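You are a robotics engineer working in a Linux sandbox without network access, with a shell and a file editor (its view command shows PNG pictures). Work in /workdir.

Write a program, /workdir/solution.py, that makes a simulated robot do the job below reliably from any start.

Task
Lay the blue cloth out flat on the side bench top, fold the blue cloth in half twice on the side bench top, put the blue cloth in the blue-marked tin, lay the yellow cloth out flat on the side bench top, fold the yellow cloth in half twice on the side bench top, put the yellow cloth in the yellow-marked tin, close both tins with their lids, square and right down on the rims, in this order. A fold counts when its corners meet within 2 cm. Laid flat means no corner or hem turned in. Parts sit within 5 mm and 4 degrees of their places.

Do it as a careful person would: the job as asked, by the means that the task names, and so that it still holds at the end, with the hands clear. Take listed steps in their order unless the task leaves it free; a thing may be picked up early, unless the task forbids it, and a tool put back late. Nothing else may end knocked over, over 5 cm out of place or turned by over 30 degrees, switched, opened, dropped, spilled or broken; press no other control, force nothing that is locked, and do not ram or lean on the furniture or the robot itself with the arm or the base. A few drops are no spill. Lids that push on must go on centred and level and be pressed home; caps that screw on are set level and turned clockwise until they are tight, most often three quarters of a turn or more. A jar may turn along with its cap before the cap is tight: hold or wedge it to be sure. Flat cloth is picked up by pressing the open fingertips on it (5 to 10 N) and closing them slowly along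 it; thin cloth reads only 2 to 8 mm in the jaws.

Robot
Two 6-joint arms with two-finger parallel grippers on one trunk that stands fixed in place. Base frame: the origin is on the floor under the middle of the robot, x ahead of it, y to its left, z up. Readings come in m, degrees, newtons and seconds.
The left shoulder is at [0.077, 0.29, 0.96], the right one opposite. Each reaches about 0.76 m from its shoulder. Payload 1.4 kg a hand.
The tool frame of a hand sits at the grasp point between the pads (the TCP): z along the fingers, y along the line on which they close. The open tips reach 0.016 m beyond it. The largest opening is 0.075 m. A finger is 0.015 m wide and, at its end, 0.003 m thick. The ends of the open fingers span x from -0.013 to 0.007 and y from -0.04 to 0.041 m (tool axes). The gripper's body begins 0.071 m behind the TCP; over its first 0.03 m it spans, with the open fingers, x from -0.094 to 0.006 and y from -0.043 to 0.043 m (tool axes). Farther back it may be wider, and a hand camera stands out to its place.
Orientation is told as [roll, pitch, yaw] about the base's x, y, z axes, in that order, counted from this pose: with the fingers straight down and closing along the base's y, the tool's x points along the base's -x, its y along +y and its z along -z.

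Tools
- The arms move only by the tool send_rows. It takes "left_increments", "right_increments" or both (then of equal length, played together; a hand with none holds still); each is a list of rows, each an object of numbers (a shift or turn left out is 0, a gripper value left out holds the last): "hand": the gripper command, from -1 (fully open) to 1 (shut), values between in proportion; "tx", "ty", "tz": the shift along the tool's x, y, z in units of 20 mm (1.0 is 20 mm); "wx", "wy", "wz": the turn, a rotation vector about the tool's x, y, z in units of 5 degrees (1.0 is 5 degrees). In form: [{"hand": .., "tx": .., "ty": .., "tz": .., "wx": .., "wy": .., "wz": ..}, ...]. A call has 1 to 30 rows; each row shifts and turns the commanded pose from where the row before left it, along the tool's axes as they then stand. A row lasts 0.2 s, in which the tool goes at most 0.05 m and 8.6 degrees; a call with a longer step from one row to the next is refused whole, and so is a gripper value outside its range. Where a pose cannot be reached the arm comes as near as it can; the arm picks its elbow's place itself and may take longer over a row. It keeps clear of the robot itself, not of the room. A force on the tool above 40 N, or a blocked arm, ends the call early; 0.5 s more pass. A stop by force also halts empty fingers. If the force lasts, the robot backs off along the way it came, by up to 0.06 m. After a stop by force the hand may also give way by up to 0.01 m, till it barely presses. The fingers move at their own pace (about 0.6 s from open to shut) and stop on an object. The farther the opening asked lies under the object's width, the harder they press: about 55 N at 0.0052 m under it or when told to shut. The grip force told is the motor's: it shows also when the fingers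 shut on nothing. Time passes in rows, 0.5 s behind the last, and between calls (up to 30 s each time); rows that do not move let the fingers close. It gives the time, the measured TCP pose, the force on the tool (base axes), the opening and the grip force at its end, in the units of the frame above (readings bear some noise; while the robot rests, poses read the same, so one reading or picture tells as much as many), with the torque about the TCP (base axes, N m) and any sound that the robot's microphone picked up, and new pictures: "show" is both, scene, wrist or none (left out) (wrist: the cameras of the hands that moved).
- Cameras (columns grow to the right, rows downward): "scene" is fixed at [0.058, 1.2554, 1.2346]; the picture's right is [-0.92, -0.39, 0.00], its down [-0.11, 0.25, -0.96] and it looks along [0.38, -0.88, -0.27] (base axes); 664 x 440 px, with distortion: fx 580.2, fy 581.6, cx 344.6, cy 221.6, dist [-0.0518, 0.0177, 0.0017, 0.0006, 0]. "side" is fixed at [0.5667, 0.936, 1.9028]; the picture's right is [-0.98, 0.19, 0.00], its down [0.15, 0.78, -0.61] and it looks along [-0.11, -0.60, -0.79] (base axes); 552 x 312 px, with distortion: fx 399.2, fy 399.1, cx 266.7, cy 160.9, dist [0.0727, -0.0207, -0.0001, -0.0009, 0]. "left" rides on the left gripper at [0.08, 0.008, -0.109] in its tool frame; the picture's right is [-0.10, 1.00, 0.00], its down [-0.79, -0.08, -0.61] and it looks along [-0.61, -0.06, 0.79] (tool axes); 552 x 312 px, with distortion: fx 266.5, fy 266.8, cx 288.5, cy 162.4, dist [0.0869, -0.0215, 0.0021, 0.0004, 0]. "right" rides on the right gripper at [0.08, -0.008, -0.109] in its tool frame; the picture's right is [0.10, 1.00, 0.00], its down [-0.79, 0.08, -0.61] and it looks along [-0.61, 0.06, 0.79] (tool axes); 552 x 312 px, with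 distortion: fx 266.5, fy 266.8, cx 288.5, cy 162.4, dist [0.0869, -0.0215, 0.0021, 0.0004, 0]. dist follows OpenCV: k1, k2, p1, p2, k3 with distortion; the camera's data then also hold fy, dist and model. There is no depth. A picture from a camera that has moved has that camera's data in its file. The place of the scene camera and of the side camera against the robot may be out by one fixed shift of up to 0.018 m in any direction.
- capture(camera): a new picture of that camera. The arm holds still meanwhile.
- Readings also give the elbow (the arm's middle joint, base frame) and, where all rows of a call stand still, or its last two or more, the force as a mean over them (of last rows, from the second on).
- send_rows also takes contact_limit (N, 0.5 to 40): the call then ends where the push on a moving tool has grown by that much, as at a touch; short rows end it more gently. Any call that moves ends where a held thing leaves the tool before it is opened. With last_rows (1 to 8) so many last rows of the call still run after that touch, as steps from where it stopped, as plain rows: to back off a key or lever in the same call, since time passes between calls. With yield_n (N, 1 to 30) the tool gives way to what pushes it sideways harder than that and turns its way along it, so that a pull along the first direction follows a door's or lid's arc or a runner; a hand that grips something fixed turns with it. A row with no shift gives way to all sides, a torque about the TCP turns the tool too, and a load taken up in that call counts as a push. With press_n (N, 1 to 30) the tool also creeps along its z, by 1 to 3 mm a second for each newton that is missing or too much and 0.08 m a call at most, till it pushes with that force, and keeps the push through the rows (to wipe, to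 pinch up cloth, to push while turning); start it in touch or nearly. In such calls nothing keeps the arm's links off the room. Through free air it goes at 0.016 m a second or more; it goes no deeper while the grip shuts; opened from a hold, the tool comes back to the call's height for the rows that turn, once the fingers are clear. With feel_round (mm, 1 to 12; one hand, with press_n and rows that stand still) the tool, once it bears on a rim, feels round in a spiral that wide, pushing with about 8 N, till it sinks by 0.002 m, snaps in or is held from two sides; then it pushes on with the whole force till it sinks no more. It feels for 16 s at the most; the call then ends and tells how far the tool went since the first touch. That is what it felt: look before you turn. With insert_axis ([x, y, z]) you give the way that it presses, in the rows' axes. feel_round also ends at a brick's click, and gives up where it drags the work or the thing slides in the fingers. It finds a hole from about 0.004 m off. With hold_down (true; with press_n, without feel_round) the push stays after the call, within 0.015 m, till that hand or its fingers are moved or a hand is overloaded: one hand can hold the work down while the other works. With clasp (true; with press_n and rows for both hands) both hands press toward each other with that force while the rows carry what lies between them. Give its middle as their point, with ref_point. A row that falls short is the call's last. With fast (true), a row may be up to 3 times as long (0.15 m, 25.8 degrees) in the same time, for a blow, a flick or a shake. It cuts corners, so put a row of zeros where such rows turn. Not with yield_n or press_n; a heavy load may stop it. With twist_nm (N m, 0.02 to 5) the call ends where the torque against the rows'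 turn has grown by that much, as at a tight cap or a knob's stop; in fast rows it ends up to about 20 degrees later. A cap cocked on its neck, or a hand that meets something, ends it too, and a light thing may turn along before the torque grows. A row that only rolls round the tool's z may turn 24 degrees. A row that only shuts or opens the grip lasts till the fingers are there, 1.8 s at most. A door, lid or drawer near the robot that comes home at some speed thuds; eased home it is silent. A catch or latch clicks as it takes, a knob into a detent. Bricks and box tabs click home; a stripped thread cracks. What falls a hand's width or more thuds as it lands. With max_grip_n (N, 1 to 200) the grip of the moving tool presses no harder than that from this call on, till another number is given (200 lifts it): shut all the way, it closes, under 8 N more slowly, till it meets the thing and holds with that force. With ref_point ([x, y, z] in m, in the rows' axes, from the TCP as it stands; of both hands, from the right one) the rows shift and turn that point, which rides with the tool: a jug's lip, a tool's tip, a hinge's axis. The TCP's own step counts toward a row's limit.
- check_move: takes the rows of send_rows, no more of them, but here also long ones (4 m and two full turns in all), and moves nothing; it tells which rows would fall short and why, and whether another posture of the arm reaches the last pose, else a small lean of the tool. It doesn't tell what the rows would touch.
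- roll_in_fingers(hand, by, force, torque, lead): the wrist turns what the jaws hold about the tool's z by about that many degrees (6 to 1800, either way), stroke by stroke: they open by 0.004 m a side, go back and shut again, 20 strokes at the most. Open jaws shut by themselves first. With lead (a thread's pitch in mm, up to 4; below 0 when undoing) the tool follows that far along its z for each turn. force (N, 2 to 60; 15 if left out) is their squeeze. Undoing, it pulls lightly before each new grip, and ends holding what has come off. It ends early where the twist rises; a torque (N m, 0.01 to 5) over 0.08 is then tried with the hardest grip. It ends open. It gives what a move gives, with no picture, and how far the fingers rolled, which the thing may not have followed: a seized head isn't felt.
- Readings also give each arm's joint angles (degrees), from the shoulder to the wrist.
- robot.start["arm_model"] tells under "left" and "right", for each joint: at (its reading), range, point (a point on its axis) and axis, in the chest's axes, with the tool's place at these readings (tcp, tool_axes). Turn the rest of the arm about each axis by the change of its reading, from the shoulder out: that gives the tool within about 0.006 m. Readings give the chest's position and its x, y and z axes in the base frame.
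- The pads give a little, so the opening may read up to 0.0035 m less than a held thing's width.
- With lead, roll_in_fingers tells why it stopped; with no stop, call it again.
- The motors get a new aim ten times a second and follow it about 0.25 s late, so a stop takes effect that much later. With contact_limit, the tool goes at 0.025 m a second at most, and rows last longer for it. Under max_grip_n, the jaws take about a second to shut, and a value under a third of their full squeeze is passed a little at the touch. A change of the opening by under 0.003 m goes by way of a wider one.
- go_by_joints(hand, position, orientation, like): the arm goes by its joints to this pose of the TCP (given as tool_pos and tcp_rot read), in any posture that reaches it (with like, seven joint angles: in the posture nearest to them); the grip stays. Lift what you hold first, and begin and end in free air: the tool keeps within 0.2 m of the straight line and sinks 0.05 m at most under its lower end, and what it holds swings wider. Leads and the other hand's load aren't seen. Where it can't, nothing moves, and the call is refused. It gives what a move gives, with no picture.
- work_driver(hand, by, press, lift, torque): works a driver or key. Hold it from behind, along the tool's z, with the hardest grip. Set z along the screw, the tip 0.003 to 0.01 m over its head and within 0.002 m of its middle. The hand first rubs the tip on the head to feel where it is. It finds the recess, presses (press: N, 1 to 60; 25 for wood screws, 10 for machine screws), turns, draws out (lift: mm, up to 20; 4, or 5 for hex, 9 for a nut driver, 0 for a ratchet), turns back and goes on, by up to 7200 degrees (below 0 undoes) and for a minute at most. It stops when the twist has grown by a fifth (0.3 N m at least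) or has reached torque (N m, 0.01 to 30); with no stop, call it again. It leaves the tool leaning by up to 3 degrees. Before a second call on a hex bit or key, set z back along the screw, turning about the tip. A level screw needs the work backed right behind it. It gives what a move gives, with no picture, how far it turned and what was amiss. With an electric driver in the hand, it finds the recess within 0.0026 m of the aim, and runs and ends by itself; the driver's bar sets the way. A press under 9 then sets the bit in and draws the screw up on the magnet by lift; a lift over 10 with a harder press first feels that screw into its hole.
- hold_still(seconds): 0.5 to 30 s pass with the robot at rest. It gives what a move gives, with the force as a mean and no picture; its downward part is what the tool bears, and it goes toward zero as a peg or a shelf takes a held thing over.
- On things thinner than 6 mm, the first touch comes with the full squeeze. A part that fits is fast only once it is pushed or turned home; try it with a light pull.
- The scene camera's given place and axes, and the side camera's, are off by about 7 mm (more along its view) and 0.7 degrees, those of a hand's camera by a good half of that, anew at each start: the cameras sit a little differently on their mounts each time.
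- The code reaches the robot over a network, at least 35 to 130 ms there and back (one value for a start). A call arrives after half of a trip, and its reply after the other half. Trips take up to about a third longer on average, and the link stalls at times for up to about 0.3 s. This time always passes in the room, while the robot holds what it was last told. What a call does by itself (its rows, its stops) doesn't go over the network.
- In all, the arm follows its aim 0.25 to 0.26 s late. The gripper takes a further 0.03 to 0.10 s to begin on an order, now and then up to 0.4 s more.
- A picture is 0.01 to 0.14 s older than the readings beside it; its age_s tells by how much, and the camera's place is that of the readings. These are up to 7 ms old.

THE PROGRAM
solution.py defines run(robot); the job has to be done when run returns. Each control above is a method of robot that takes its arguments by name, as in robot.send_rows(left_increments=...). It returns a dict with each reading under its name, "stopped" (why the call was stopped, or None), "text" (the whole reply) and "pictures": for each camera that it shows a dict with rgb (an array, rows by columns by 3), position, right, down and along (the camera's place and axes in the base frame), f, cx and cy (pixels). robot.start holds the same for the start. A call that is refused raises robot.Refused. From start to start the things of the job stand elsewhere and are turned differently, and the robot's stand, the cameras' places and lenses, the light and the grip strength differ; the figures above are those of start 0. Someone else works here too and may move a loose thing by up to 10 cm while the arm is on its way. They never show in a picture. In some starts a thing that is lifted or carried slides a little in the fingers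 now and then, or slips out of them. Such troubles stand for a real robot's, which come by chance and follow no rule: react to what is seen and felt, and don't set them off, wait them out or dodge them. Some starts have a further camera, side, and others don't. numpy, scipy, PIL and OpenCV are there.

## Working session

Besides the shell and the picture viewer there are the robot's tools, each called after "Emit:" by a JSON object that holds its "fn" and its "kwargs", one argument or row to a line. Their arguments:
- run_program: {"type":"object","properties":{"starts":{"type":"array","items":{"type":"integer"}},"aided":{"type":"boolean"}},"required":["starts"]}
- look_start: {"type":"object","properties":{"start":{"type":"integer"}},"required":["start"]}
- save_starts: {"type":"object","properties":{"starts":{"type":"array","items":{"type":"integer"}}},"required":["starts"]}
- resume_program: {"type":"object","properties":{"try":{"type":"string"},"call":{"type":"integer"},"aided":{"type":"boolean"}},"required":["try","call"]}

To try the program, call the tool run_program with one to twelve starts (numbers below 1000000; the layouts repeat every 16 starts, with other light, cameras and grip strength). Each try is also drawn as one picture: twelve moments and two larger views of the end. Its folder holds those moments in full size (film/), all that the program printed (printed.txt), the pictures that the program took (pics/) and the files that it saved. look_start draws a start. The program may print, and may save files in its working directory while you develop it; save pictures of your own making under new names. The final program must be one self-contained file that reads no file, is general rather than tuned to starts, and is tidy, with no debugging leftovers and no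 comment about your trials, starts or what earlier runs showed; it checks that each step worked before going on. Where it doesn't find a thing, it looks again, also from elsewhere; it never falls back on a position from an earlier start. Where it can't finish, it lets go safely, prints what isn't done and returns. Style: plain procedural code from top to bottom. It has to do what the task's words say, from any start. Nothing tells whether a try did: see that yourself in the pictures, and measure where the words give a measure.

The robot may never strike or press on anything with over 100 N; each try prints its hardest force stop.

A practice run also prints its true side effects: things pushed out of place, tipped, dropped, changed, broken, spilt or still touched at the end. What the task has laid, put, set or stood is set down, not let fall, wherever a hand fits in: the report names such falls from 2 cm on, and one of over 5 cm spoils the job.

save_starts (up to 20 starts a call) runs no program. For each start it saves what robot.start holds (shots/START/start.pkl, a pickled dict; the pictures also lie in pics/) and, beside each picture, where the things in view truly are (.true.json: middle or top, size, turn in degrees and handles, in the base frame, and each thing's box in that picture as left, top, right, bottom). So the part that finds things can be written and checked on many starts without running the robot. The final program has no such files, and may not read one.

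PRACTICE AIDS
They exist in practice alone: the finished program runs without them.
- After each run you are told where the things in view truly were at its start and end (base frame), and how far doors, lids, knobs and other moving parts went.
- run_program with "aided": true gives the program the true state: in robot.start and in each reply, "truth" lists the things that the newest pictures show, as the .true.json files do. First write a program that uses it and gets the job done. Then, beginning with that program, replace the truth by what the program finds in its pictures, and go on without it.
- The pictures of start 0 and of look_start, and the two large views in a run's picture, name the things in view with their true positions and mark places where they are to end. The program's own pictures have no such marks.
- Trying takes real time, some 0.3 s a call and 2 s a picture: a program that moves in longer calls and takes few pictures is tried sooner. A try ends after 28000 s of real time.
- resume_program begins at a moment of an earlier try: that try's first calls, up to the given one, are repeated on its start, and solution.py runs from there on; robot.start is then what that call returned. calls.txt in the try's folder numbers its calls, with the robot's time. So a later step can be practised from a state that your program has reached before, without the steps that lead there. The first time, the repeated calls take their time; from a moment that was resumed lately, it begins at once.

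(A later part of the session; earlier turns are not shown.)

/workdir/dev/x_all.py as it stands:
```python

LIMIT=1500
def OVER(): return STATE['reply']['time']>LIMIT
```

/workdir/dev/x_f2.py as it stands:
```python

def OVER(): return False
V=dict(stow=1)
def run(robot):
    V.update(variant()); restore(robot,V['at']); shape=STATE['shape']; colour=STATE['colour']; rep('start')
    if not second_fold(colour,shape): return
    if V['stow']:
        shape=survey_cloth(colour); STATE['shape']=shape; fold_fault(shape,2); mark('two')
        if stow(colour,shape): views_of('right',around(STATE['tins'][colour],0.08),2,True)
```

```bash
cd /workdir/dev; wc -l p*.py x_all.py x_f2.py rec.py; cat p6_fold.py
```

```text
   398 p1_arm.py
   311 p2_vision.py
   215 p3_cloth.py
   351 p4_hold.py
   304 p5_flat.py
   249 p6_fold.py
   232 p7_lids.py
    28 p8_run.py
    10 plot.py
     3 x_all.py
     9 x_f2.py
   114 rec.py
  2224 total


# ---------------------------------------------------------------- folding

ROUNDS = 30  # of looking at a cloth and doing what it needs next


def side_middle(shape, ends):
    """The point of the outline that lies half way between two corners."""
    return shape["outline"][np.linalg.norm(shape["outline"] - ends[:, None], axis=2).max(0).argmin()]


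def fold_fault(shape, folds):
    """How far the layers lie apart, by the outline of a cloth that is folded in half this often."""
    sides = np.sort(cv2.minAreaRect(shape["outline"].astype(np.float32))[1])
    print("extent", folds, np.round(sides * 1e3), "fill %.2f" % (shape["area"] / sides.prod()))  #DEV
    return max(np.abs(sides * [2, folds] - 1.055 * CLOTH).max(), (0.95 - shape["area"] / sides.prod()) * CLOTH / folds)


def corner_fault(colour, shape, k, height):
    """How far the top corner of the folded cloth, where its two seams meet, lies from the outline's corner.

    It is also at fault where the cloth inside those seams isn't plain: then another layer's edge lies there.
    """
    tip, out = outline_corners(shape)[k], diagonal(find_quad(shape), k)
    view = best_view(dict(views=shape["views"] + views_of("left", around(tip, 0.03), 1, True)), tip - out * 0.015)
    ticks = np.arange(-0.012, 0.07, 0.0006)
    a, b = (np.r_[toward(heading(out) + angle * DEG), 0] for angle in (135, -135))
    points = above(tip, height) + ticks[:, None, None] * a + ticks[:, None] * b
    image, cloth = sample(view, stitch_brightness(view, colour), points), shrunk(sample(view, cloth_pixels(view, colour), points) > 0.5, 7)
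    seams = []
    for axis in (0, 1):
        smooth = ndimage.gaussian_filter(image, np.roll([0.7, 2.1], axis))
        ridge = np.clip((smooth - np.maximum(np.roll(smooth, 3, axis), np.roll(smooth, -3, axis))) / SEAM[colour], -0.5, 1) * cloth
        seams.append(np.max([np.mean([np.roll(ridge, (round(k * slope), -k), (axis, 1 - axis)) for k in range(3, 36, 2)], axis=0)
                             for slope in np.arange(-0.3, 0.31, 0.05)], axis=0))
    score = np.minimum(*seams)[:-48, :-48]
    row, column = np.unravel_index(score.argmax(), score.shape)
    shade = sample(view, np.log(view["rgb"].mean(2) + 5), points)
    detail = np.abs(ndimage.gaussian_filter(shade, 1.5) - ndimage.gaussian_filter(shade, 3.5))[row + 9:row + 45, column + 9:column + 45]
    print("extent corner s%.2f d%.0f r%.0f" % (score.max(), distance(points[row, column], tip - out * 0.0055) * 1e3, np.percentile(detail, 97) * 1e3))  #DEV
    return max(distance(points[row, column], tip - out * 0.0055), np.percentile(detail, 97) / 2)


def first_fold(colour, shape):
    """Lift the cloth by the middles of its side hems, so that it hangs doubled, and lay it down with the corners trailing."""
    corners, grips = outline_corners(shape), {}
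    for hand, ends in zip(HANDS, (corners[[3, 2]], corners[[0, 1]])):
        yaw = heading(ends[1] - ends[0]) - SIDE[hand] * np.pi / 2
        grips[hand] = make_grip(hand, shape, side_middle(shape, ends) + unit(ends[0] - ends[1]) * 0.002, yaw, 15, margin=0.007, rock=True)
    if not (all(grips.values()) and pinch(colour, grips, 1)):
        return False
    plan = dict(line=toward(np.pi / 2), rotations={hand: turn((-SIDE[hand] * np.pi / 2 - grip["yaw"]) * UP) @ grip["rotation"]
                                                   for hand, grip in grips.items()})
    middle = work_spot(colour, CLOTH / 2, 0.04)
    STATE["cloths"][colour] = around(middle, 0.13)
    route = ((-0.145, 0.135), (-0.135, 0.115), (-0.055, 0.085), (0.005, 0.03), (0.023, 0.012), (0.035, 0.008))
    if not (hang(plan, middle + [route[0][0], 0], route[0][1])
            and carry([edge_at(plan, middle + [ahead, 0], up) for ahead, up in route[1:]], stride=0.012)):
        return False
    slip_off(dict.fromkeys(HANDS, np.array([0.025, 0])))
    rep("fold1")  #DEV
    return True


def tin_lean(colour):
    """By how many degrees the right hand has to lean to reach into the tin."""
    return next((lean for lean in range(0, 43, 3)
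                 if leeway("right", tip_pose(STATE["tins"][colour], 0.01, attitude(tins_yaw(), lean * DEG))) > 0), 0)


def smooth(hand, spot, way):
    """Pin the layers with one fingertip, open the other one this way over the hems that stand up, and press them flat at the spot."""
    floor, pin = spot[2] - STATE["bench_z"], spot[:2] - way * 0.07
    rotation = within_reach(hand, tip_pose(spot, floor, aimed(hand)[1]))[1]
    gaps = np.r_[np.full(7, 0.01), np.linspace(0.015, 0.07, 12), 0.07, 0.07]
    lifts = np.r_[np.minimum(gaps[:-2] / 7, 0.0045), 0.002, -0.001]
    poses = [leant(tip_pose(pin + way * gap / 2, floor + lift / 2 + item([0.055, 0.03, 0.015, 0.007, 0], k), rotation), lift / gap, heading(way))
             for k, (gap, lift) in enumerate(zip(gaps, lifts))]
    move({hand: poses[0]}, gaps={hand: gaps[0]}, rest=1)
    play({hand: poses}, {hand: gaps}, [0] * 5 + [3, 5], rest=3, free=False)
    print("smooth", fingers(hand, spot[:2], -way))  #DEV
    rise([hand], 0.06, stride=0.02)


def scoop(hand, colour, grip):
    """Scoop up the hems and peel them back; where a layer stays behind, lay the others back on it."""
    if not (grip and pinch(colour, {hand: grip}, 1)):
        return False
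    rep("pinched")  #DEV
    way = unit(grip["bite"][0] - grip["bite"][1])
    hem, along = grip["bite"][0] - way * 0.016, toward(grip["yaw"])
    if not carry([{hand: tip_pose(jaws(grip) - way * 0.055, 0.074, grip["rotation"])}], stride=0.012, rest=2):
        return False
    view = look(hand)
    strip = np.array([[above(jaws(grip) + way * out + along * aside, 0.002) for out in np.arange(-0.008, 0.015, 0.002)]
                      for aside in np.arange(-0.024, 0.02, 0.002)])
    own, bare = (sample(view, mask, strip).sum() for mask in cloth_and_ground(view, colour))
    print("left behind", round(own), round(bare)); rep("peeled")  #DEV
    if own <= bare / 3:
        return True
    STATE["deeper"] = min(STATE["deeper"] + 0.006, 0.012)
    if carry([{hand: tip_pose(jaws(grip) + way * ahead, height, grip["rotation"])} for ahead, height in ((-0.008, 0.035), (0.002, 0.012))],
             stride=0.01):
        slip_off({hand: way * 0.014})
        for aside in (0, -0.022):
            smooth(hand, above(hem + along * aside, 0.003), way)
        rep("laid back")  #DEV
    return False


def turn_over(landing, route, **options):
    """Take the left hand through places (beyond the landing's bite, height, degrees by which the fingers point back)."""
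    spot, way = landing["bite"][1], toward(landing["yaw"] + np.pi / 2)
    return carry([{"left": leant(tip_pose(spot + way * beyond, up, attitude(landing["yaw"])), roll * DEG, heading(-way))}
                  for beyond, up, roll in route], stride=0.012, **options)


def second_fold(colour, shape):
    """Scoop up both layers at the right, turn that half over on to the left one and draw the square within the right hand's reach."""
    corners = find_quad(shape)
    way = unit(corners[3] - corners[0])
    grip, landing = (make_grip("left", shape, corners[near] + 0.25 * (corners[far] - corners[near]), heading(way) - np.pi / 2,
                               gap=0.038 + STATE["deeper"], layers=2, push=9, hover=0.025, rock=True)
                     for near, far in ((0, 1), (3, 2)))
    if not (landing and scoop("left", colour, grip)
            and turn_over(landing, ((-0.088, 0.088, 20), (-0.053, 0.078, 35), (-0.022, 0.052, 45)), rest=2, free=True)):
        return False
    landing["target"] = corners[3]
    if follow_edge("left", colour, landing):  # the lower half may have been drawn along
        shift = landing["target"] - corners[3]
        landing["bite"], corners = landing["bite"] + shift, corners + shift
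    rep("over")  #DEV
    if not turn_over(landing, ((-0.003, 0.025, 45), (0.001, 0.01, 45)), rest=1):
        return False
    print("NOTE track", np.round((tip_of(measured("left"))[:2] - landing["bite"][1]) * 1e3), np.round((corners - find_quad(shape))[0] * 1e3))  #DEV
    move({"left": here("left", 0.016)}, gaps={"left": 0.02}, rest=2, free=False)
    turn_over(landing, ((0.023, 0.03, 45), (0.023, 0.06, 0)))
    rep("off")  #DEV
    STATE["cloths"][colour] = around(corners.mean(0) - way * 0.05, 0.09)
    smooth("left", above(corners[3] - way * 0.006 + unit(corners[2] - corners[3]) * 0.016, 0.003), way)
    rep("fold2")  #DEV
    first, last = (within_reach("left", tip_pose(corners.mean(0) + way * ahead, 0.003, attitude(grip["yaw"]))) for ahead in (0.035, -0.075))
    if put_down("left", first, 4):
        move({"left": last}, stride=0.008, push=4, rest=1, free=False)
    rep("drawn")  #DEV
    return rise(["left"], CLEAR, stride=0.02)


def take_up(colour, shape):
    """Scoop the folded cloth up by the hems next to its corners; return the grip, or None."""
    park(["left"])
    locate_tins()
    corners = find_quad(shape)
    grip = make_grip("right", shape, corners[3] + 0.4 * (corners[2] - corners[3]), heading(corners[2] - corners[3]), tin_lean(colour),
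                     gap=0.044 + STATE["deeper"], layers=4, push=11, hover=0.03, rock=True)
    return grip if scoop("right", colour, grip) else None


def stow(colour, shape, grip):
    """Trail the scooped cloth into its tin; tell whether it stayed in the jaws till there."""
    tin, square, yaw = STATE["tins"][colour], tins_yaw(), grip["yaw"]
    way, offsets = toward(square + np.pi / 2), shape["outline"] - jaws(grip)
    ends, length = offsets @ toward(yaw), (offsets @ toward(yaw - np.pi / 2)).max()
    spot, rotation = tin - toward(square) * (ends.min() + ends.max() - 0.008) / 2, turn((square - yaw) * UP) @ grip["rotation"]
    lift = [{"right": tip_pose(jaws(grip) - way * back * length, up, grip["rotation"])} for back, up in ((0.8, length), (1, 0.16))]
    route = [{"right": tip_pose(spot + way * aside, up, rotation)} for aside, up in (
        (0.12, 0.16), (-0.048, 0.16), (-0.048, length + 0.032), (-0.063, length + 0.02), (0.4 * length - 0.063, 0.9 * length),
        (0.7 * length - 0.063, 0.65 * length), (0.93 * length - 0.063, 0.35 * length), (length - 0.063, 0.015))]
    if not (carry(lift, stride=0.015, rest=2) and carry(route[:2], stride=0.02, rest=3, free=True) and carry(route[2:], stride=0.01, rest=1)):
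        return False
    rep("in")  #DEV
    slip_off({"right": way * 0.02})
    rep("off")  #DEV
    smooth("right", above(spot + toward(square) * (ends.min() + 0.018) + way * 0.046, 0.006), way)
    rep("stowed"); print("tin", np.round(tin * 1e3))  #DEV
    return True


def lies_in_tin(colour):
    """Tell whether the cloth covers the word in its tin and keeps within the rim."""
    tin = STATE["tins"][colour]
    views = views_of("right", around(tin, 0.1), 3, True)
    rim = tin + square_sides(tins_yaw(), RIM, (0,), (-0.004,))[0]
    rim = np.dstack([rim, np.full(rim.shape[:2], STATE["bench_z"] + TIN_HEIGHT)])
    over = sum(sample(view, tint(view, colour), rim) for view in views) > len(views) - 0.5
    print("in tin?", np.sum(over), [find_lettering(view, colour) is None for view in views])  #DEV
    rep("final"); mark("tin")  #DEV
    return np.sum(over) < 2 and all(find_lettering(view, colour) is None for view in views)


def fetch_back(colour):
    """Pinch up a cloth that lies in or on the tins and bring it back to the free part of the bench."""
    middle = np.mean(list(STATE["tins"].values()), axis=0)
    views = views_of("right", around(middle, 0.2), 3)
    points = grid(middle, 0.3, 0.003, 0.008)
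    cloth = sum(sample(view, tint(view, colour), points) for view in views) > len(views) / 2
    off = np.min([np.abs((points[..., :2] - tin) @ turn(tins_yaw() * UP)[:2, :2]).max(2) for tin in STATE["tins"].values()], axis=0)
    if any(find_lettering(view, colour) is not None for view in views):
        cloth &= np.abs(points[..., :2] - STATE["tins"][colour]).max(2) > TIN / 2
    depth = ndimage.distance_transform_edt(cloth & (np.abs(off - TIN / 2) > 0.012)) * 0.003
    if depth.max() < 0.012:
        return False
    spot = points.reshape(-1, 3)[depth.argmax(), :2]
    yaw = heading(spot - ARMS["right"]["base"][:2])
    over = within_reach("right", tip_pose(spot, 0.02, attitude(yaw)))
    grip = dict(PLAIN_PINCH, bite=[spot + way * toward(yaw + np.pi / 2) * PINCH_GAP / 2 for way in (1, -1)], rotation=over[1])
    if travel({"right": within_reach("right", tip_pose(spot, CLEAR, over[1]))}, gaps={"right": PINCH_GAP}) \
            and move({"right": over}, stride=0.015) and not shut_on({"right": grip}):
        STATE["cloths"][colour] = around(work_spot(colour), 0.16)
        carry([{"right": here("right", 0.3)}, {"right": here("right", 0.3, work_spot(colour) - spot)}])
        set_down(colour)
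    return True


def put_away(colour):
    """Lay the cloth flat, fold it twice and put it in its tin; a fold that has gone wrong is opened again."""
    folds = 0
    STATE.update(tried=[], area=0, stalls=0, stretches=0, combings=0)
    for count in range(ROUNDS):
        if OVER(): return False  #DEV
        set_down(colour)
        park(["right"])
        shape, spare = survey_cloth(colour), 0.03 * (count / ROUNDS) ** 4
        STATE["shape"] = shape; DEV("state"); mark("round")  #DEV
        if shape is None:
            park(["left"])
            if not fetch_back(colour):
                return False
            folds = 0
        elif folds == 2 and fold_fault(shape, 2) < 0.017 + spare and corner_fault(colour, shape, 3, 0.01) < 0.015 + spare:
            if grip := take_up(colour, shape):
                if stow(colour, shape, grip) and lies_in_tin(colour):
                    del STATE["cloths"][colour]
                    return True
                set_down(colour)
                fetch_back(colour)
                folds = 0
        elif folds and fold_fault(shape, 1) < 0.01 + spare:
            [corner_fault(colour, shape, k, 0.004) for k in (3, 0)]  #DEV
            if second_fold(colour, shape):
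                STATE["deeper"] = 0
            folds = 2
        elif flatten(colour, shape, 0.007 + spare):
            first_fold(colour, shape)
            folds, STATE["deeper"] = 1, 0
        else:
            folds = 0
    return False
```

```bash
cd /workdir/dev; cat p5_flat.py
```

```text
# ---------------------------------------------------------------- laying flat

SPANS = np.array([[[0, 3], [1, 2]], [[0, 1], [3, 2]], [[0, 2], [1, 3]]])  # between corners: across, along and diagonal


def spread(plan, middle):
    """Lift the cloth by the held edge and lay it down, trailing behind that edge.

    The hands come down backward, which lays out the tips that dangle beyond them.
    """
    way, gap = np.array([plan["way"], 0]), max(grip["gap"] for grip in plan["grips"].values())
    first, last = middle - way * (CLOTH / 2 + 0.07), middle + way * (CLOTH / 2 - 0.03)
    first[0] = max(first[0], STATE["near"] - 0.03, ARMS["left"]["base"][0] + 0.18)
    route = ((first + way * 0.01, 0.215), (first + way * 0.06, 0.19), (first + way * 0.12, 0.155), (last - way * 0.01, 0.036), (last, 0.026))
    if not (hang(plan, first, CLOTH + 0.03) and carry([edge_at(plan, spot + overhang(plan), up) for spot, up in route], stride=0.02)):
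        return False
    outward = {hand: unit((plan["rotations"][hand] @ grip["rotation"].T @ np.r_[grip["bite"][0] - grip["bite"][1], 0])[:2])
               for hand, grip in plan["grips"].items()}
    slant = {hand: unit(way + SIDE[hand] * plan["line"]) for hand in HANDS}
    if not carry([{hand: here(hand, 0.004, -0.02 * slant[hand]) for hand in HANDS}], stride=0.005, rest=1):
        return False
    print("laid")  #DEV
    release({hand: outward[hand] * gap / 2 + 0.022 * slant[hand] for hand in HANDS}, gap, 5)
    iron(outward)
    return rise(HANDS, 0.08, stride=0.02)


def iron(ways):
    """Brush the open fingers outward over the tips that stand up beyond them, and press those flat."""
    steps = ((0, 0.005), (0, 0.009), (0, 0.009), (0.005, 0.008), (0.01, 0.007), (0.013, 0.005), (0.013, 0.003), (0.013, 0.001))
    play({hand: [within_reach(hand, tip_pose(tip_of(measured(hand))[:2] + way * out, up, aimed(hand)[1])) for out, up in steps]
          for hand, way in ways.items()}, push=[0] * len(steps) + [1, 2], rest=3, free=False)


def draw_out(colour, shape, gap):
    """Lift the heap by a corner, or else by a tip of it, and trail it over the free part of the bench."""
    corners, (vertices, bend) = find_corners(shape), find_vertices(shape)
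    options = [(grip["cost"] + 2 * (k not in corners) + (not shape["hem"][k]) + STATE["chance"].uniform(0, 0.7)
                + tried_before(grip["target"]), grip)
               for k in list(vertices[bend[vertices] > 0]) + list(range(0, len(bend), 80))
               for grip in find_grips("left", shape, shape["outline"][k], gap)]
    if not options:
        return False
    grip = min(options, key=lambda option: option[0])[1]
    STATE["tried"].append(grip["target"])
    if not pinch(colour, {"left": grip}):
        return False
    tail, head = work_spot(colour) + [0.05, -0.1], work_spot(colour) + [-0.04, 0.17]
    rotation = attitude(np.clip(yaw_of(aimed("left")[1]), -50 * DEG, 20 * DEG))
    top = tip_pose(tail, 0.33, rotation)
    up = [here("left", 0.05), here("left", 0.2, (shape["middle"] - grip["target"]) / 2), straight(here("left", 0.33), top, 2)[0], top]
    down = [tip_pose(tail + (head - tail) * part, height, rotation) for part, height in ((0.2, 0.25), (0.9, 0.03), (1, 0.008))]
    if not (carry([{"left": pose} for pose in up], stride=0.03, rest=3) and carry([{"left": pose} for pose in down])):
        return False
    release({"left": unit(head - tail) * PINCH_GAP / 2})
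    return rise(["left"], 0.08, stride=0.02)


def tried_before(target):
    """The extra cost of a target for the attempts that have just failed near it."""
    return 2.5 * sum(distance(target, tried) < 0.03 for tried in STATE["tried"])


def rated_edges(shape):
    """Pairs of outline points to spread the cloth by, the best first: ends of a hem, or tips far apart."""
    outline, corners, (vertices, bend) = shape["outline"], find_corners(shape), find_vertices(shape)
    pairs = []
    for first, last in find_hems(shape):
        length = (last - first) % len(outline) * 0.001
        if 0.13 < length < 1.1 * CLOTH:
            loose = [k not in corners for k in (first, last)]
            pairs.append((max(CLOTH - length, 0) / 0.025 + 1.5 * sum(loose), first, last, (CLOTH - length) * (loose[1] - loose[0])))
    for a, b in itertools.combinations(vertices[bend[vertices] > 0], 2):
        length = distance(outline[a], outline[b])
        if length > 0.16:
            crosswise = length > 1.17 * CLOTH and shape["area"] > 0.42 * CLOTH ** 2
            pairs.append((10 - 8 * length + 4 * crosswise + sum(k not in corners for k in (a, b)), a, b, 0))
    return sorted([(cost + STATE["chance"].uniform(0, 0.7) + tried_before(outline[a]) + tried_before(outline[b]),
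                    outline[a], outline[b], *rest) for cost, a, b, *rest in pairs], key=lambda edge: edge[0])


def find_quad(shape):
    """Corners of the four-sided figure that fits the outline: near right, far right, far left, near left."""
    outline = shape["outline"]
    middle, _, angle = cv2.minAreaRect(outline.astype(np.float32))
    sides = []
    for normal in wrap(angle * DEG, np.pi / 2) + np.array([2, 3, 0, 1]) * np.pi / 2:
        out, along = (outline - middle) @ toward(normal), (outline - middle) @ toward(normal + np.pi / 2)
        sides.append(fit_line(outline[out.max() - out < np.minimum(along.max() - np.abs(along) - 0.01, out.max())]))
    return np.array([meeting(sides[k], sides[(k + 1) % 4]) for k in range(4)])


def off_outline(shape, points):
    return np.linalg.norm(shape["outline"] - points[:, None], axis=2).min(1)


def corner_indices(shape):
    """Indices of the outline's farthest points along its diagonals: near right, far right, far left, near left."""
    quad = find_quad(shape)
    return [(shape["outline"] @ diagonal(quad, k)).argmax() for k in range(4)]


def diagonal(quad, k):
    return unit(unit(quad[k] - quad[k - 1]) + unit(quad[k] - quad[(k + 1) % 4]))


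def outline_corners(shape):
    return shape["outline"][corner_indices(shape)]


def best_view(shape, spot):
    """The view that shows the spot from nearest and steepest, with no finger in the way."""
    def merit(view):
        way = view["place"] - above(spot, 0)
        shown = sample(view, ~grown(ARMS[view["hand"]]["fingers"], 9), grid(spot, 0.04, 0.004)).mean()
        return shown ** 8 * way[2] / (way @ way) ** 2

    return max(shape["views"], key=merit)


def tip_angle(colour, shape, tip, out):
    """The angle of the outline at a corner that points this way."""
    near = cloth_shape([best_view(shape, tip - out * 0.015)], colour, tip, 0.075, 0.002, 0.0007)
    if near is None:
        return np.pi
    reach = np.where(np.linalg.norm(near["outline"] - tip, axis=1) < 0.03, near["outline"] @ out, -1)
    steps = reach.argmax() + np.arange(-25, 26)
    outline = np.roll(near["outline"], -round(steps[reach.take(steps, mode="wrap") > reach.max() - 0.005].mean()), 0)
    return np.arccos(unit(outline[6:13].mean(0) - outline[0]) @ unit(outline[-12:-5].mean(0) - outline[0]) * 0.9999)


def corner_faults(colour, shape):
    """For each corner of a spread cloth: whether its tip curls down, which blunts it, whether it is turned in, and how far it falls short."""
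    quad, corners = find_quad(shape), outline_corners(shape)
    angles = np.array([tip_angle(colour, shape, corners[k], diagonal(quad, k)) for k in range(4)])
    short = np.array([np.sort(slack(shape)[(SPANS == k).any(2)])[:2].mean() for k in range(4)])
    print("flat? area %.2f" % (shape["area"] / CLOTH ** 2), np.round(slack(shape).ravel() * 1e3), np.round(angles / DEG), np.round(off_outline(shape, quad) * 1e3))  #DEV
    return angles > 140 * DEG, (angles > 150 * DEG) & (off_outline(shape, quad) > 0.009), short


def slack(shape):
    """By how much the corners are too close together, for each of the SPANS."""
    ends = outline_corners(shape)[SPANS]
    return CLOTH * np.sqrt([[1], [1], [2]]) - np.linalg.norm(ends[:, :, 0] - ends[:, :, 1], axis=2)


def stances(hand, spots, other):
    """Lists of poses in which the hand presses its shut fingertips on the spots, leaning away from the other place."""
    base, found = ARMS[hand]["base"], []
    far = max(spots, key=lambda spot: distance(spot, base))
    for yaw, lean in itertools.product((0, -45, 45, -90, 90), (0, 16, 32)):
        upright = tip_pose(far, 0.01, attitude(heading(far - base[:2]) + yaw * DEG))
        rotation = within_reach(hand, leant(upright, lean * DEG, heading(other - spots[0])))[1]
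        poses = [tip_pose(spot, 0, rotation) for spot in spots]
        if all(leeway(hand, pose) > 0 and clear_of_tins(pose) for pose in poses):
            found.append((np.arccos(min(-rotation[2, 2], 1)) + abs(yaw) * DEG / 6, poses))
    return found


def put_down(hand, pose, push, sweep=(0, 0)):
    """Bring the shut fingertips down on a place and press; they come in along the sweep."""
    high, *path = (within_reach(hand, (pose[0] + up * UP - back * np.r_[sweep, 0], pose[1]))
                   for back, up in ((0, 0.07), (1, 0.02), (1, 0.011), (0.7, 0.008), (0.4, 0.006), (0.1, 0.004), (0, 0)))
    if not (travel({hand: high}, gaps={hand: 0}) and move({hand: path[0]}, stride=0.02, rest=2)):
        return False
    settle({hand: path[0]}, 0.002)
    return play({hand: path[1:]}, push=[0] * 5 + [push / 2, push], rest=2, free=False)


def stroke(lines, sweeps, push):
    """Press a hand's shut fingertips on the start of each of two lines and draw them along, both at once."""
    for line in lines:
        while in_tins(line[1], 0.022) and distance(*line) > 0.004:
            line[1] += unit(line[0] - line[1]) * 0.004
    options = [(a[0] + b[0], dict(zip(hands, (a[1], b[1])))) for hands in (HANDS, HANDS[::-1]) for a, b in
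               itertools.product(stances(hands[0], lines[0], lines[1][0]), stances(hands[1], lines[1], lines[0][0]))]
    for _, poses in sorted(options, key=lambda option: option[0]):
        if all(clearance({hand: within_reach(hand, (first[0] + up * UP, first[1])) for (hand, (first, _)), up in zip(poses.items(), lifts)})
               > ARM_ROOM + 0.018 for lifts in ((0, 0), (0, 0.07), (0.08, 0.08))):
            if all(put_down(hand, poses[hand][0], push, sweep) for hand, sweep in zip(poses, sweeps)):
                play({hand: straight(*ends, 5) for hand, ends in poses.items()}, push=push, rest=2, free=False)
                print("  stroked", *[(hand[0], np.round(tip_of(a)[:2], 2), round(distance(a[0], b[0]) * 1e3), fingers(hand, tip_of(a)[:2], unit(b[0] - a[0])[:2]).split("inner")[1][:-7]) for hand, (a, b) in poses.items()])  #DEV
            rise(HANDS, 0.03, stride=0.015)
            return rise(HANDS, CLEAR, gaps=dict.fromkeys(HANDS, PINCH_GAP))
    print("no stance")  #DEV
    return False


def stretch(shape, curled):
    """Press the tips flat and draw apart those between which the cloth is slackest; tell whether the hands could.

    The fingers come in over a tip that stands up from the inside, and over one that curls down from the outside.
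    """
    corners, quad, short = outline_corners(shape), find_quad(shape), slack(shape)
    worst = (short.max(1) - [0.004, 0.004, 0]).argmax() if short.max() > 0.005 else 2
    done = []
    for ends, length in zip(SPANS[worst], short[worst]):
        if length > 0.004 or curled[ends].any() or not STATE["stretches"]:
            spots = [corners[k] + diagonal(quad, k) * (np.clip((quad[k] - corners[k]) @ diagonal(quad, k), 0, 0.01) * 0.6 * ~curled[k] - 0.008)
                     for k in ends]
            done.append(stroke([[a, a + unit(a - b) * (max(length, 0) / 2 + 0.013)] for a, b in (spots, spots[::-1])],
                               [diagonal(quad, k) * (-0.008 if curled[k] else 0.016) for k in ends], 4))
    return any(done)


def riding(hand, spot, frames):
    """Lists of poses, each with its cost, in which the hand presses on the spot while the cloth slides through the frames."""
    found = []
    for yaw, (lean, way) in itertools.product(np.arange(-180, 180, 20) * DEG, ((0, 0), (14, 180), (26, 180), (16, 120), (30, 120))):
        upright = [composed(frame, tip_pose(spot, 0, attitude(yaw))) for frame in frames]
        if all(abs(solve(hand, pose)[5]) < 115 * DEG for pose in upright):
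            poses = [within_reach(hand, leant(pose, lean * DEG, -SIDE[hand] * way * DEG)) for pose in upright]
            if all(leeway(hand, pose) > 0 and clear_of_tins(pose) for pose in poses):
                found.append((max(np.arccos(min(-pose[1][2, 2], 1)) for pose in poses), poses))
    return found


def slide(goals, ahead=0.0, stride=0.014):
    """Slide the cloth on under both hands' fingertips."""
    line = unit(tip_of(goals["left"]) - tip_of(goals["right"]))[:2]
    return move({hand: within_reach(hand, (pose[0] + [ahead, 0, 0], pose[1])) for hand, pose in goals.items()}, stride,
                push=3, slants={hand: 0.3 * SIDE[hand] * line for hand in HANDS}, rest=1, free=False)


def comb(colour, shape, k, angle):
    """Slide a corner whose tip is tucked under just past the bench's edge and back, so that the edge hooks the tip out.

    The corner then points so many degrees off straight ahead.
    """
    quad, home = find_quad(shape), work_spot(colour)
    out, middle = diagonal(quad, k), quad.mean(0)
    tip = quad[k] - out * np.clip(2 * (quad[k] - outline_corners(shape)[k]) @ out, 0.021, 0.043)
    swing = np.copysign(angle * DEG, out[1]) - heading(out)
    edge = np.array([STATE["near"] - (turn(swing * UP)[:2, :2] @ (tip - middle))[0], home[1]])
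    stops = [(middle + (home - middle) * part, swing * part) for part in (0, 1 / 3, 2 / 3, 1)]
    stops += [(edge - [0.012, 0], swing), (edge - [0.04, 0], swing), (home, np.copysign(135 * DEG, out[1]) - heading(out))]
    frames = [composed((np.r_[spot, 0], turn(turned * UP)), (-np.r_[middle, 0], np.eye(3))) for spot, turned in stops]
    options = [(a[0] + b[0], dict(zip(hands, (a[1], b[1])))) for hands in (HANDS, HANDS[::-1]) for a, b in
               itertools.product(riding(hands[0], tip - out * 0.05, frames), riding(hands[1], quad[k - 2] + out * 0.05, frames))]
    for _, paths in sorted(options, key=lambda option: option[0]):
        route, (lead, other) = [dict(zip(paths, poses)) for poses in zip(*paths.values())], paths
        lifted = [{hand: (pose[0] + up * UP, pose[1]) for (hand, pose), up in zip(route[0].items(), (0, 0.07))}]
        if all(clearance(poses) > ARM_ROOM + 0.012 for poses in route[::-1] + lifted):
            break
    else:
        print("no stance to comb", len(options))  #DEV
        return False
    print("comb", k, "swing %.0f lead %s cost %.0f" % (swing / DEG, lead, _ / DEG), np.round((tip - quad[k]) @ out * 1e3), "near", round(STATE["near"] * 1e3))  #DEV
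    if all(put_down(hand, route[0][hand], 3) for hand in paths) and all(slide(goals) for goals in route[1:4]):
        for beyond in (0.004, 0.011, 0.018):
            ahead = 0.012 - beyond
            for _ in range(2):  # the hands lag behind
                slide(route[4], ahead)
                ahead = 0.012 - beyond - np.clip((tip_of(measured(lead)) - tip_of(aimed(lead)))[0], 0, 0.015)
            slide(route[4], 0.06, 0.008)
        slide(route[3])
        slide(route[-1])
    rise(HANDS, 0.03, stride=0.015)
    rise(HANDS, CLEAR, gaps=dict.fromkeys(HANDS, PINCH_GAP))
    STATE["cloths"][colour] = around(home, 0.16)
    return True


def respread(colour, shape, edges):
    """Spread the cloth by the best of these edges, or draw it out with one hand where two get no farther.

    If the last try didn't open it, the fingers take a narrower bite, which leaves the lower layers.
    """
    stalled = shape["area"] < min(STATE["area"] + 0.05 * CLOTH ** 2, 0.6 * CLOTH ** 2)
    STATE.update(area=shape["area"], stalls=(STATE["stalls"] + 1) * stalled, stretches=0, combings=0)
    gap = 0.033 if stalled else PINCH_GAP
    plan = None if STATE["stalls"] % 3 == 2 else plan_hold(shape, edges, gap)
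    if plan is None:
        done = draw_out(colour, shape, gap)
    else:
        print("plan: way", plan["way"], "cost %.1f" % plan["cost"])  #DEV
        STATE["tried"] += [grip["target"] for grip in plan["grips"].values()]
        done = pinch_both(colour, plan) and spread(plan, work_spot(colour) + [0, plan["shift"]])
    if done:
        STATE["cloths"][colour], STATE["tried"] = around(work_spot(colour), 0.16), []


def flatten(colour, shape, tolerance):
    """Tell whether the cloth lies flat, with its tips pressed; if it doesn't, spread, comb or stretch it once."""
    edges = rated_edges(shape)[:8]
    if shape["area"] > 0.8 * CLOTH ** 2:
        (curled, tucked, short), corners, worst = corner_faults(colour, shape), outline_corners(shape), slack(shape).max()
        fault = max(worst, 0.024 * tucked.any(), 0.011 * curled.any(), (0.99 - shape["area"] / CLOTH ** 2) * CLOTH)
        if STATE["stretches"] and fault < tolerance + 0.002 * STATE["stretches"]:
            return True
        if tucked.any() and worst < 0.06 and STATE["combings"] < 1 + tucked.sum():
            STATE.update(stretches=0, combings=STATE["combings"] + 1)
            if any(comb(colour, shape, k, angle) for k in (1, 2, 0, 3)[::(-1) ** STATE["combings"]] if tucked[k] for angle in (140, 155, 125)):
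                return False
        if worst < (0.025 if tucked.any() else 0.045) and STATE["stretches"] < (1 if tucked.any() else 3) and stretch(shape, curled):
            STATE["stretches"] += 1
            return False
        faults = np.maximum(3 * tucked, np.clip(short / 0.01, 0, 4)) + list(map(tried_before, corners))
        edges = [(cost + 4, *rest) for cost, *rest in edges[:3]] + [
            (faults[ends].sum() + STATE["chance"].uniform(0, 1), *corners[ends], 0) for ends in SPANS[:2].reshape(4, 2)]
    respread(colour, shape, edges)
    return False
```

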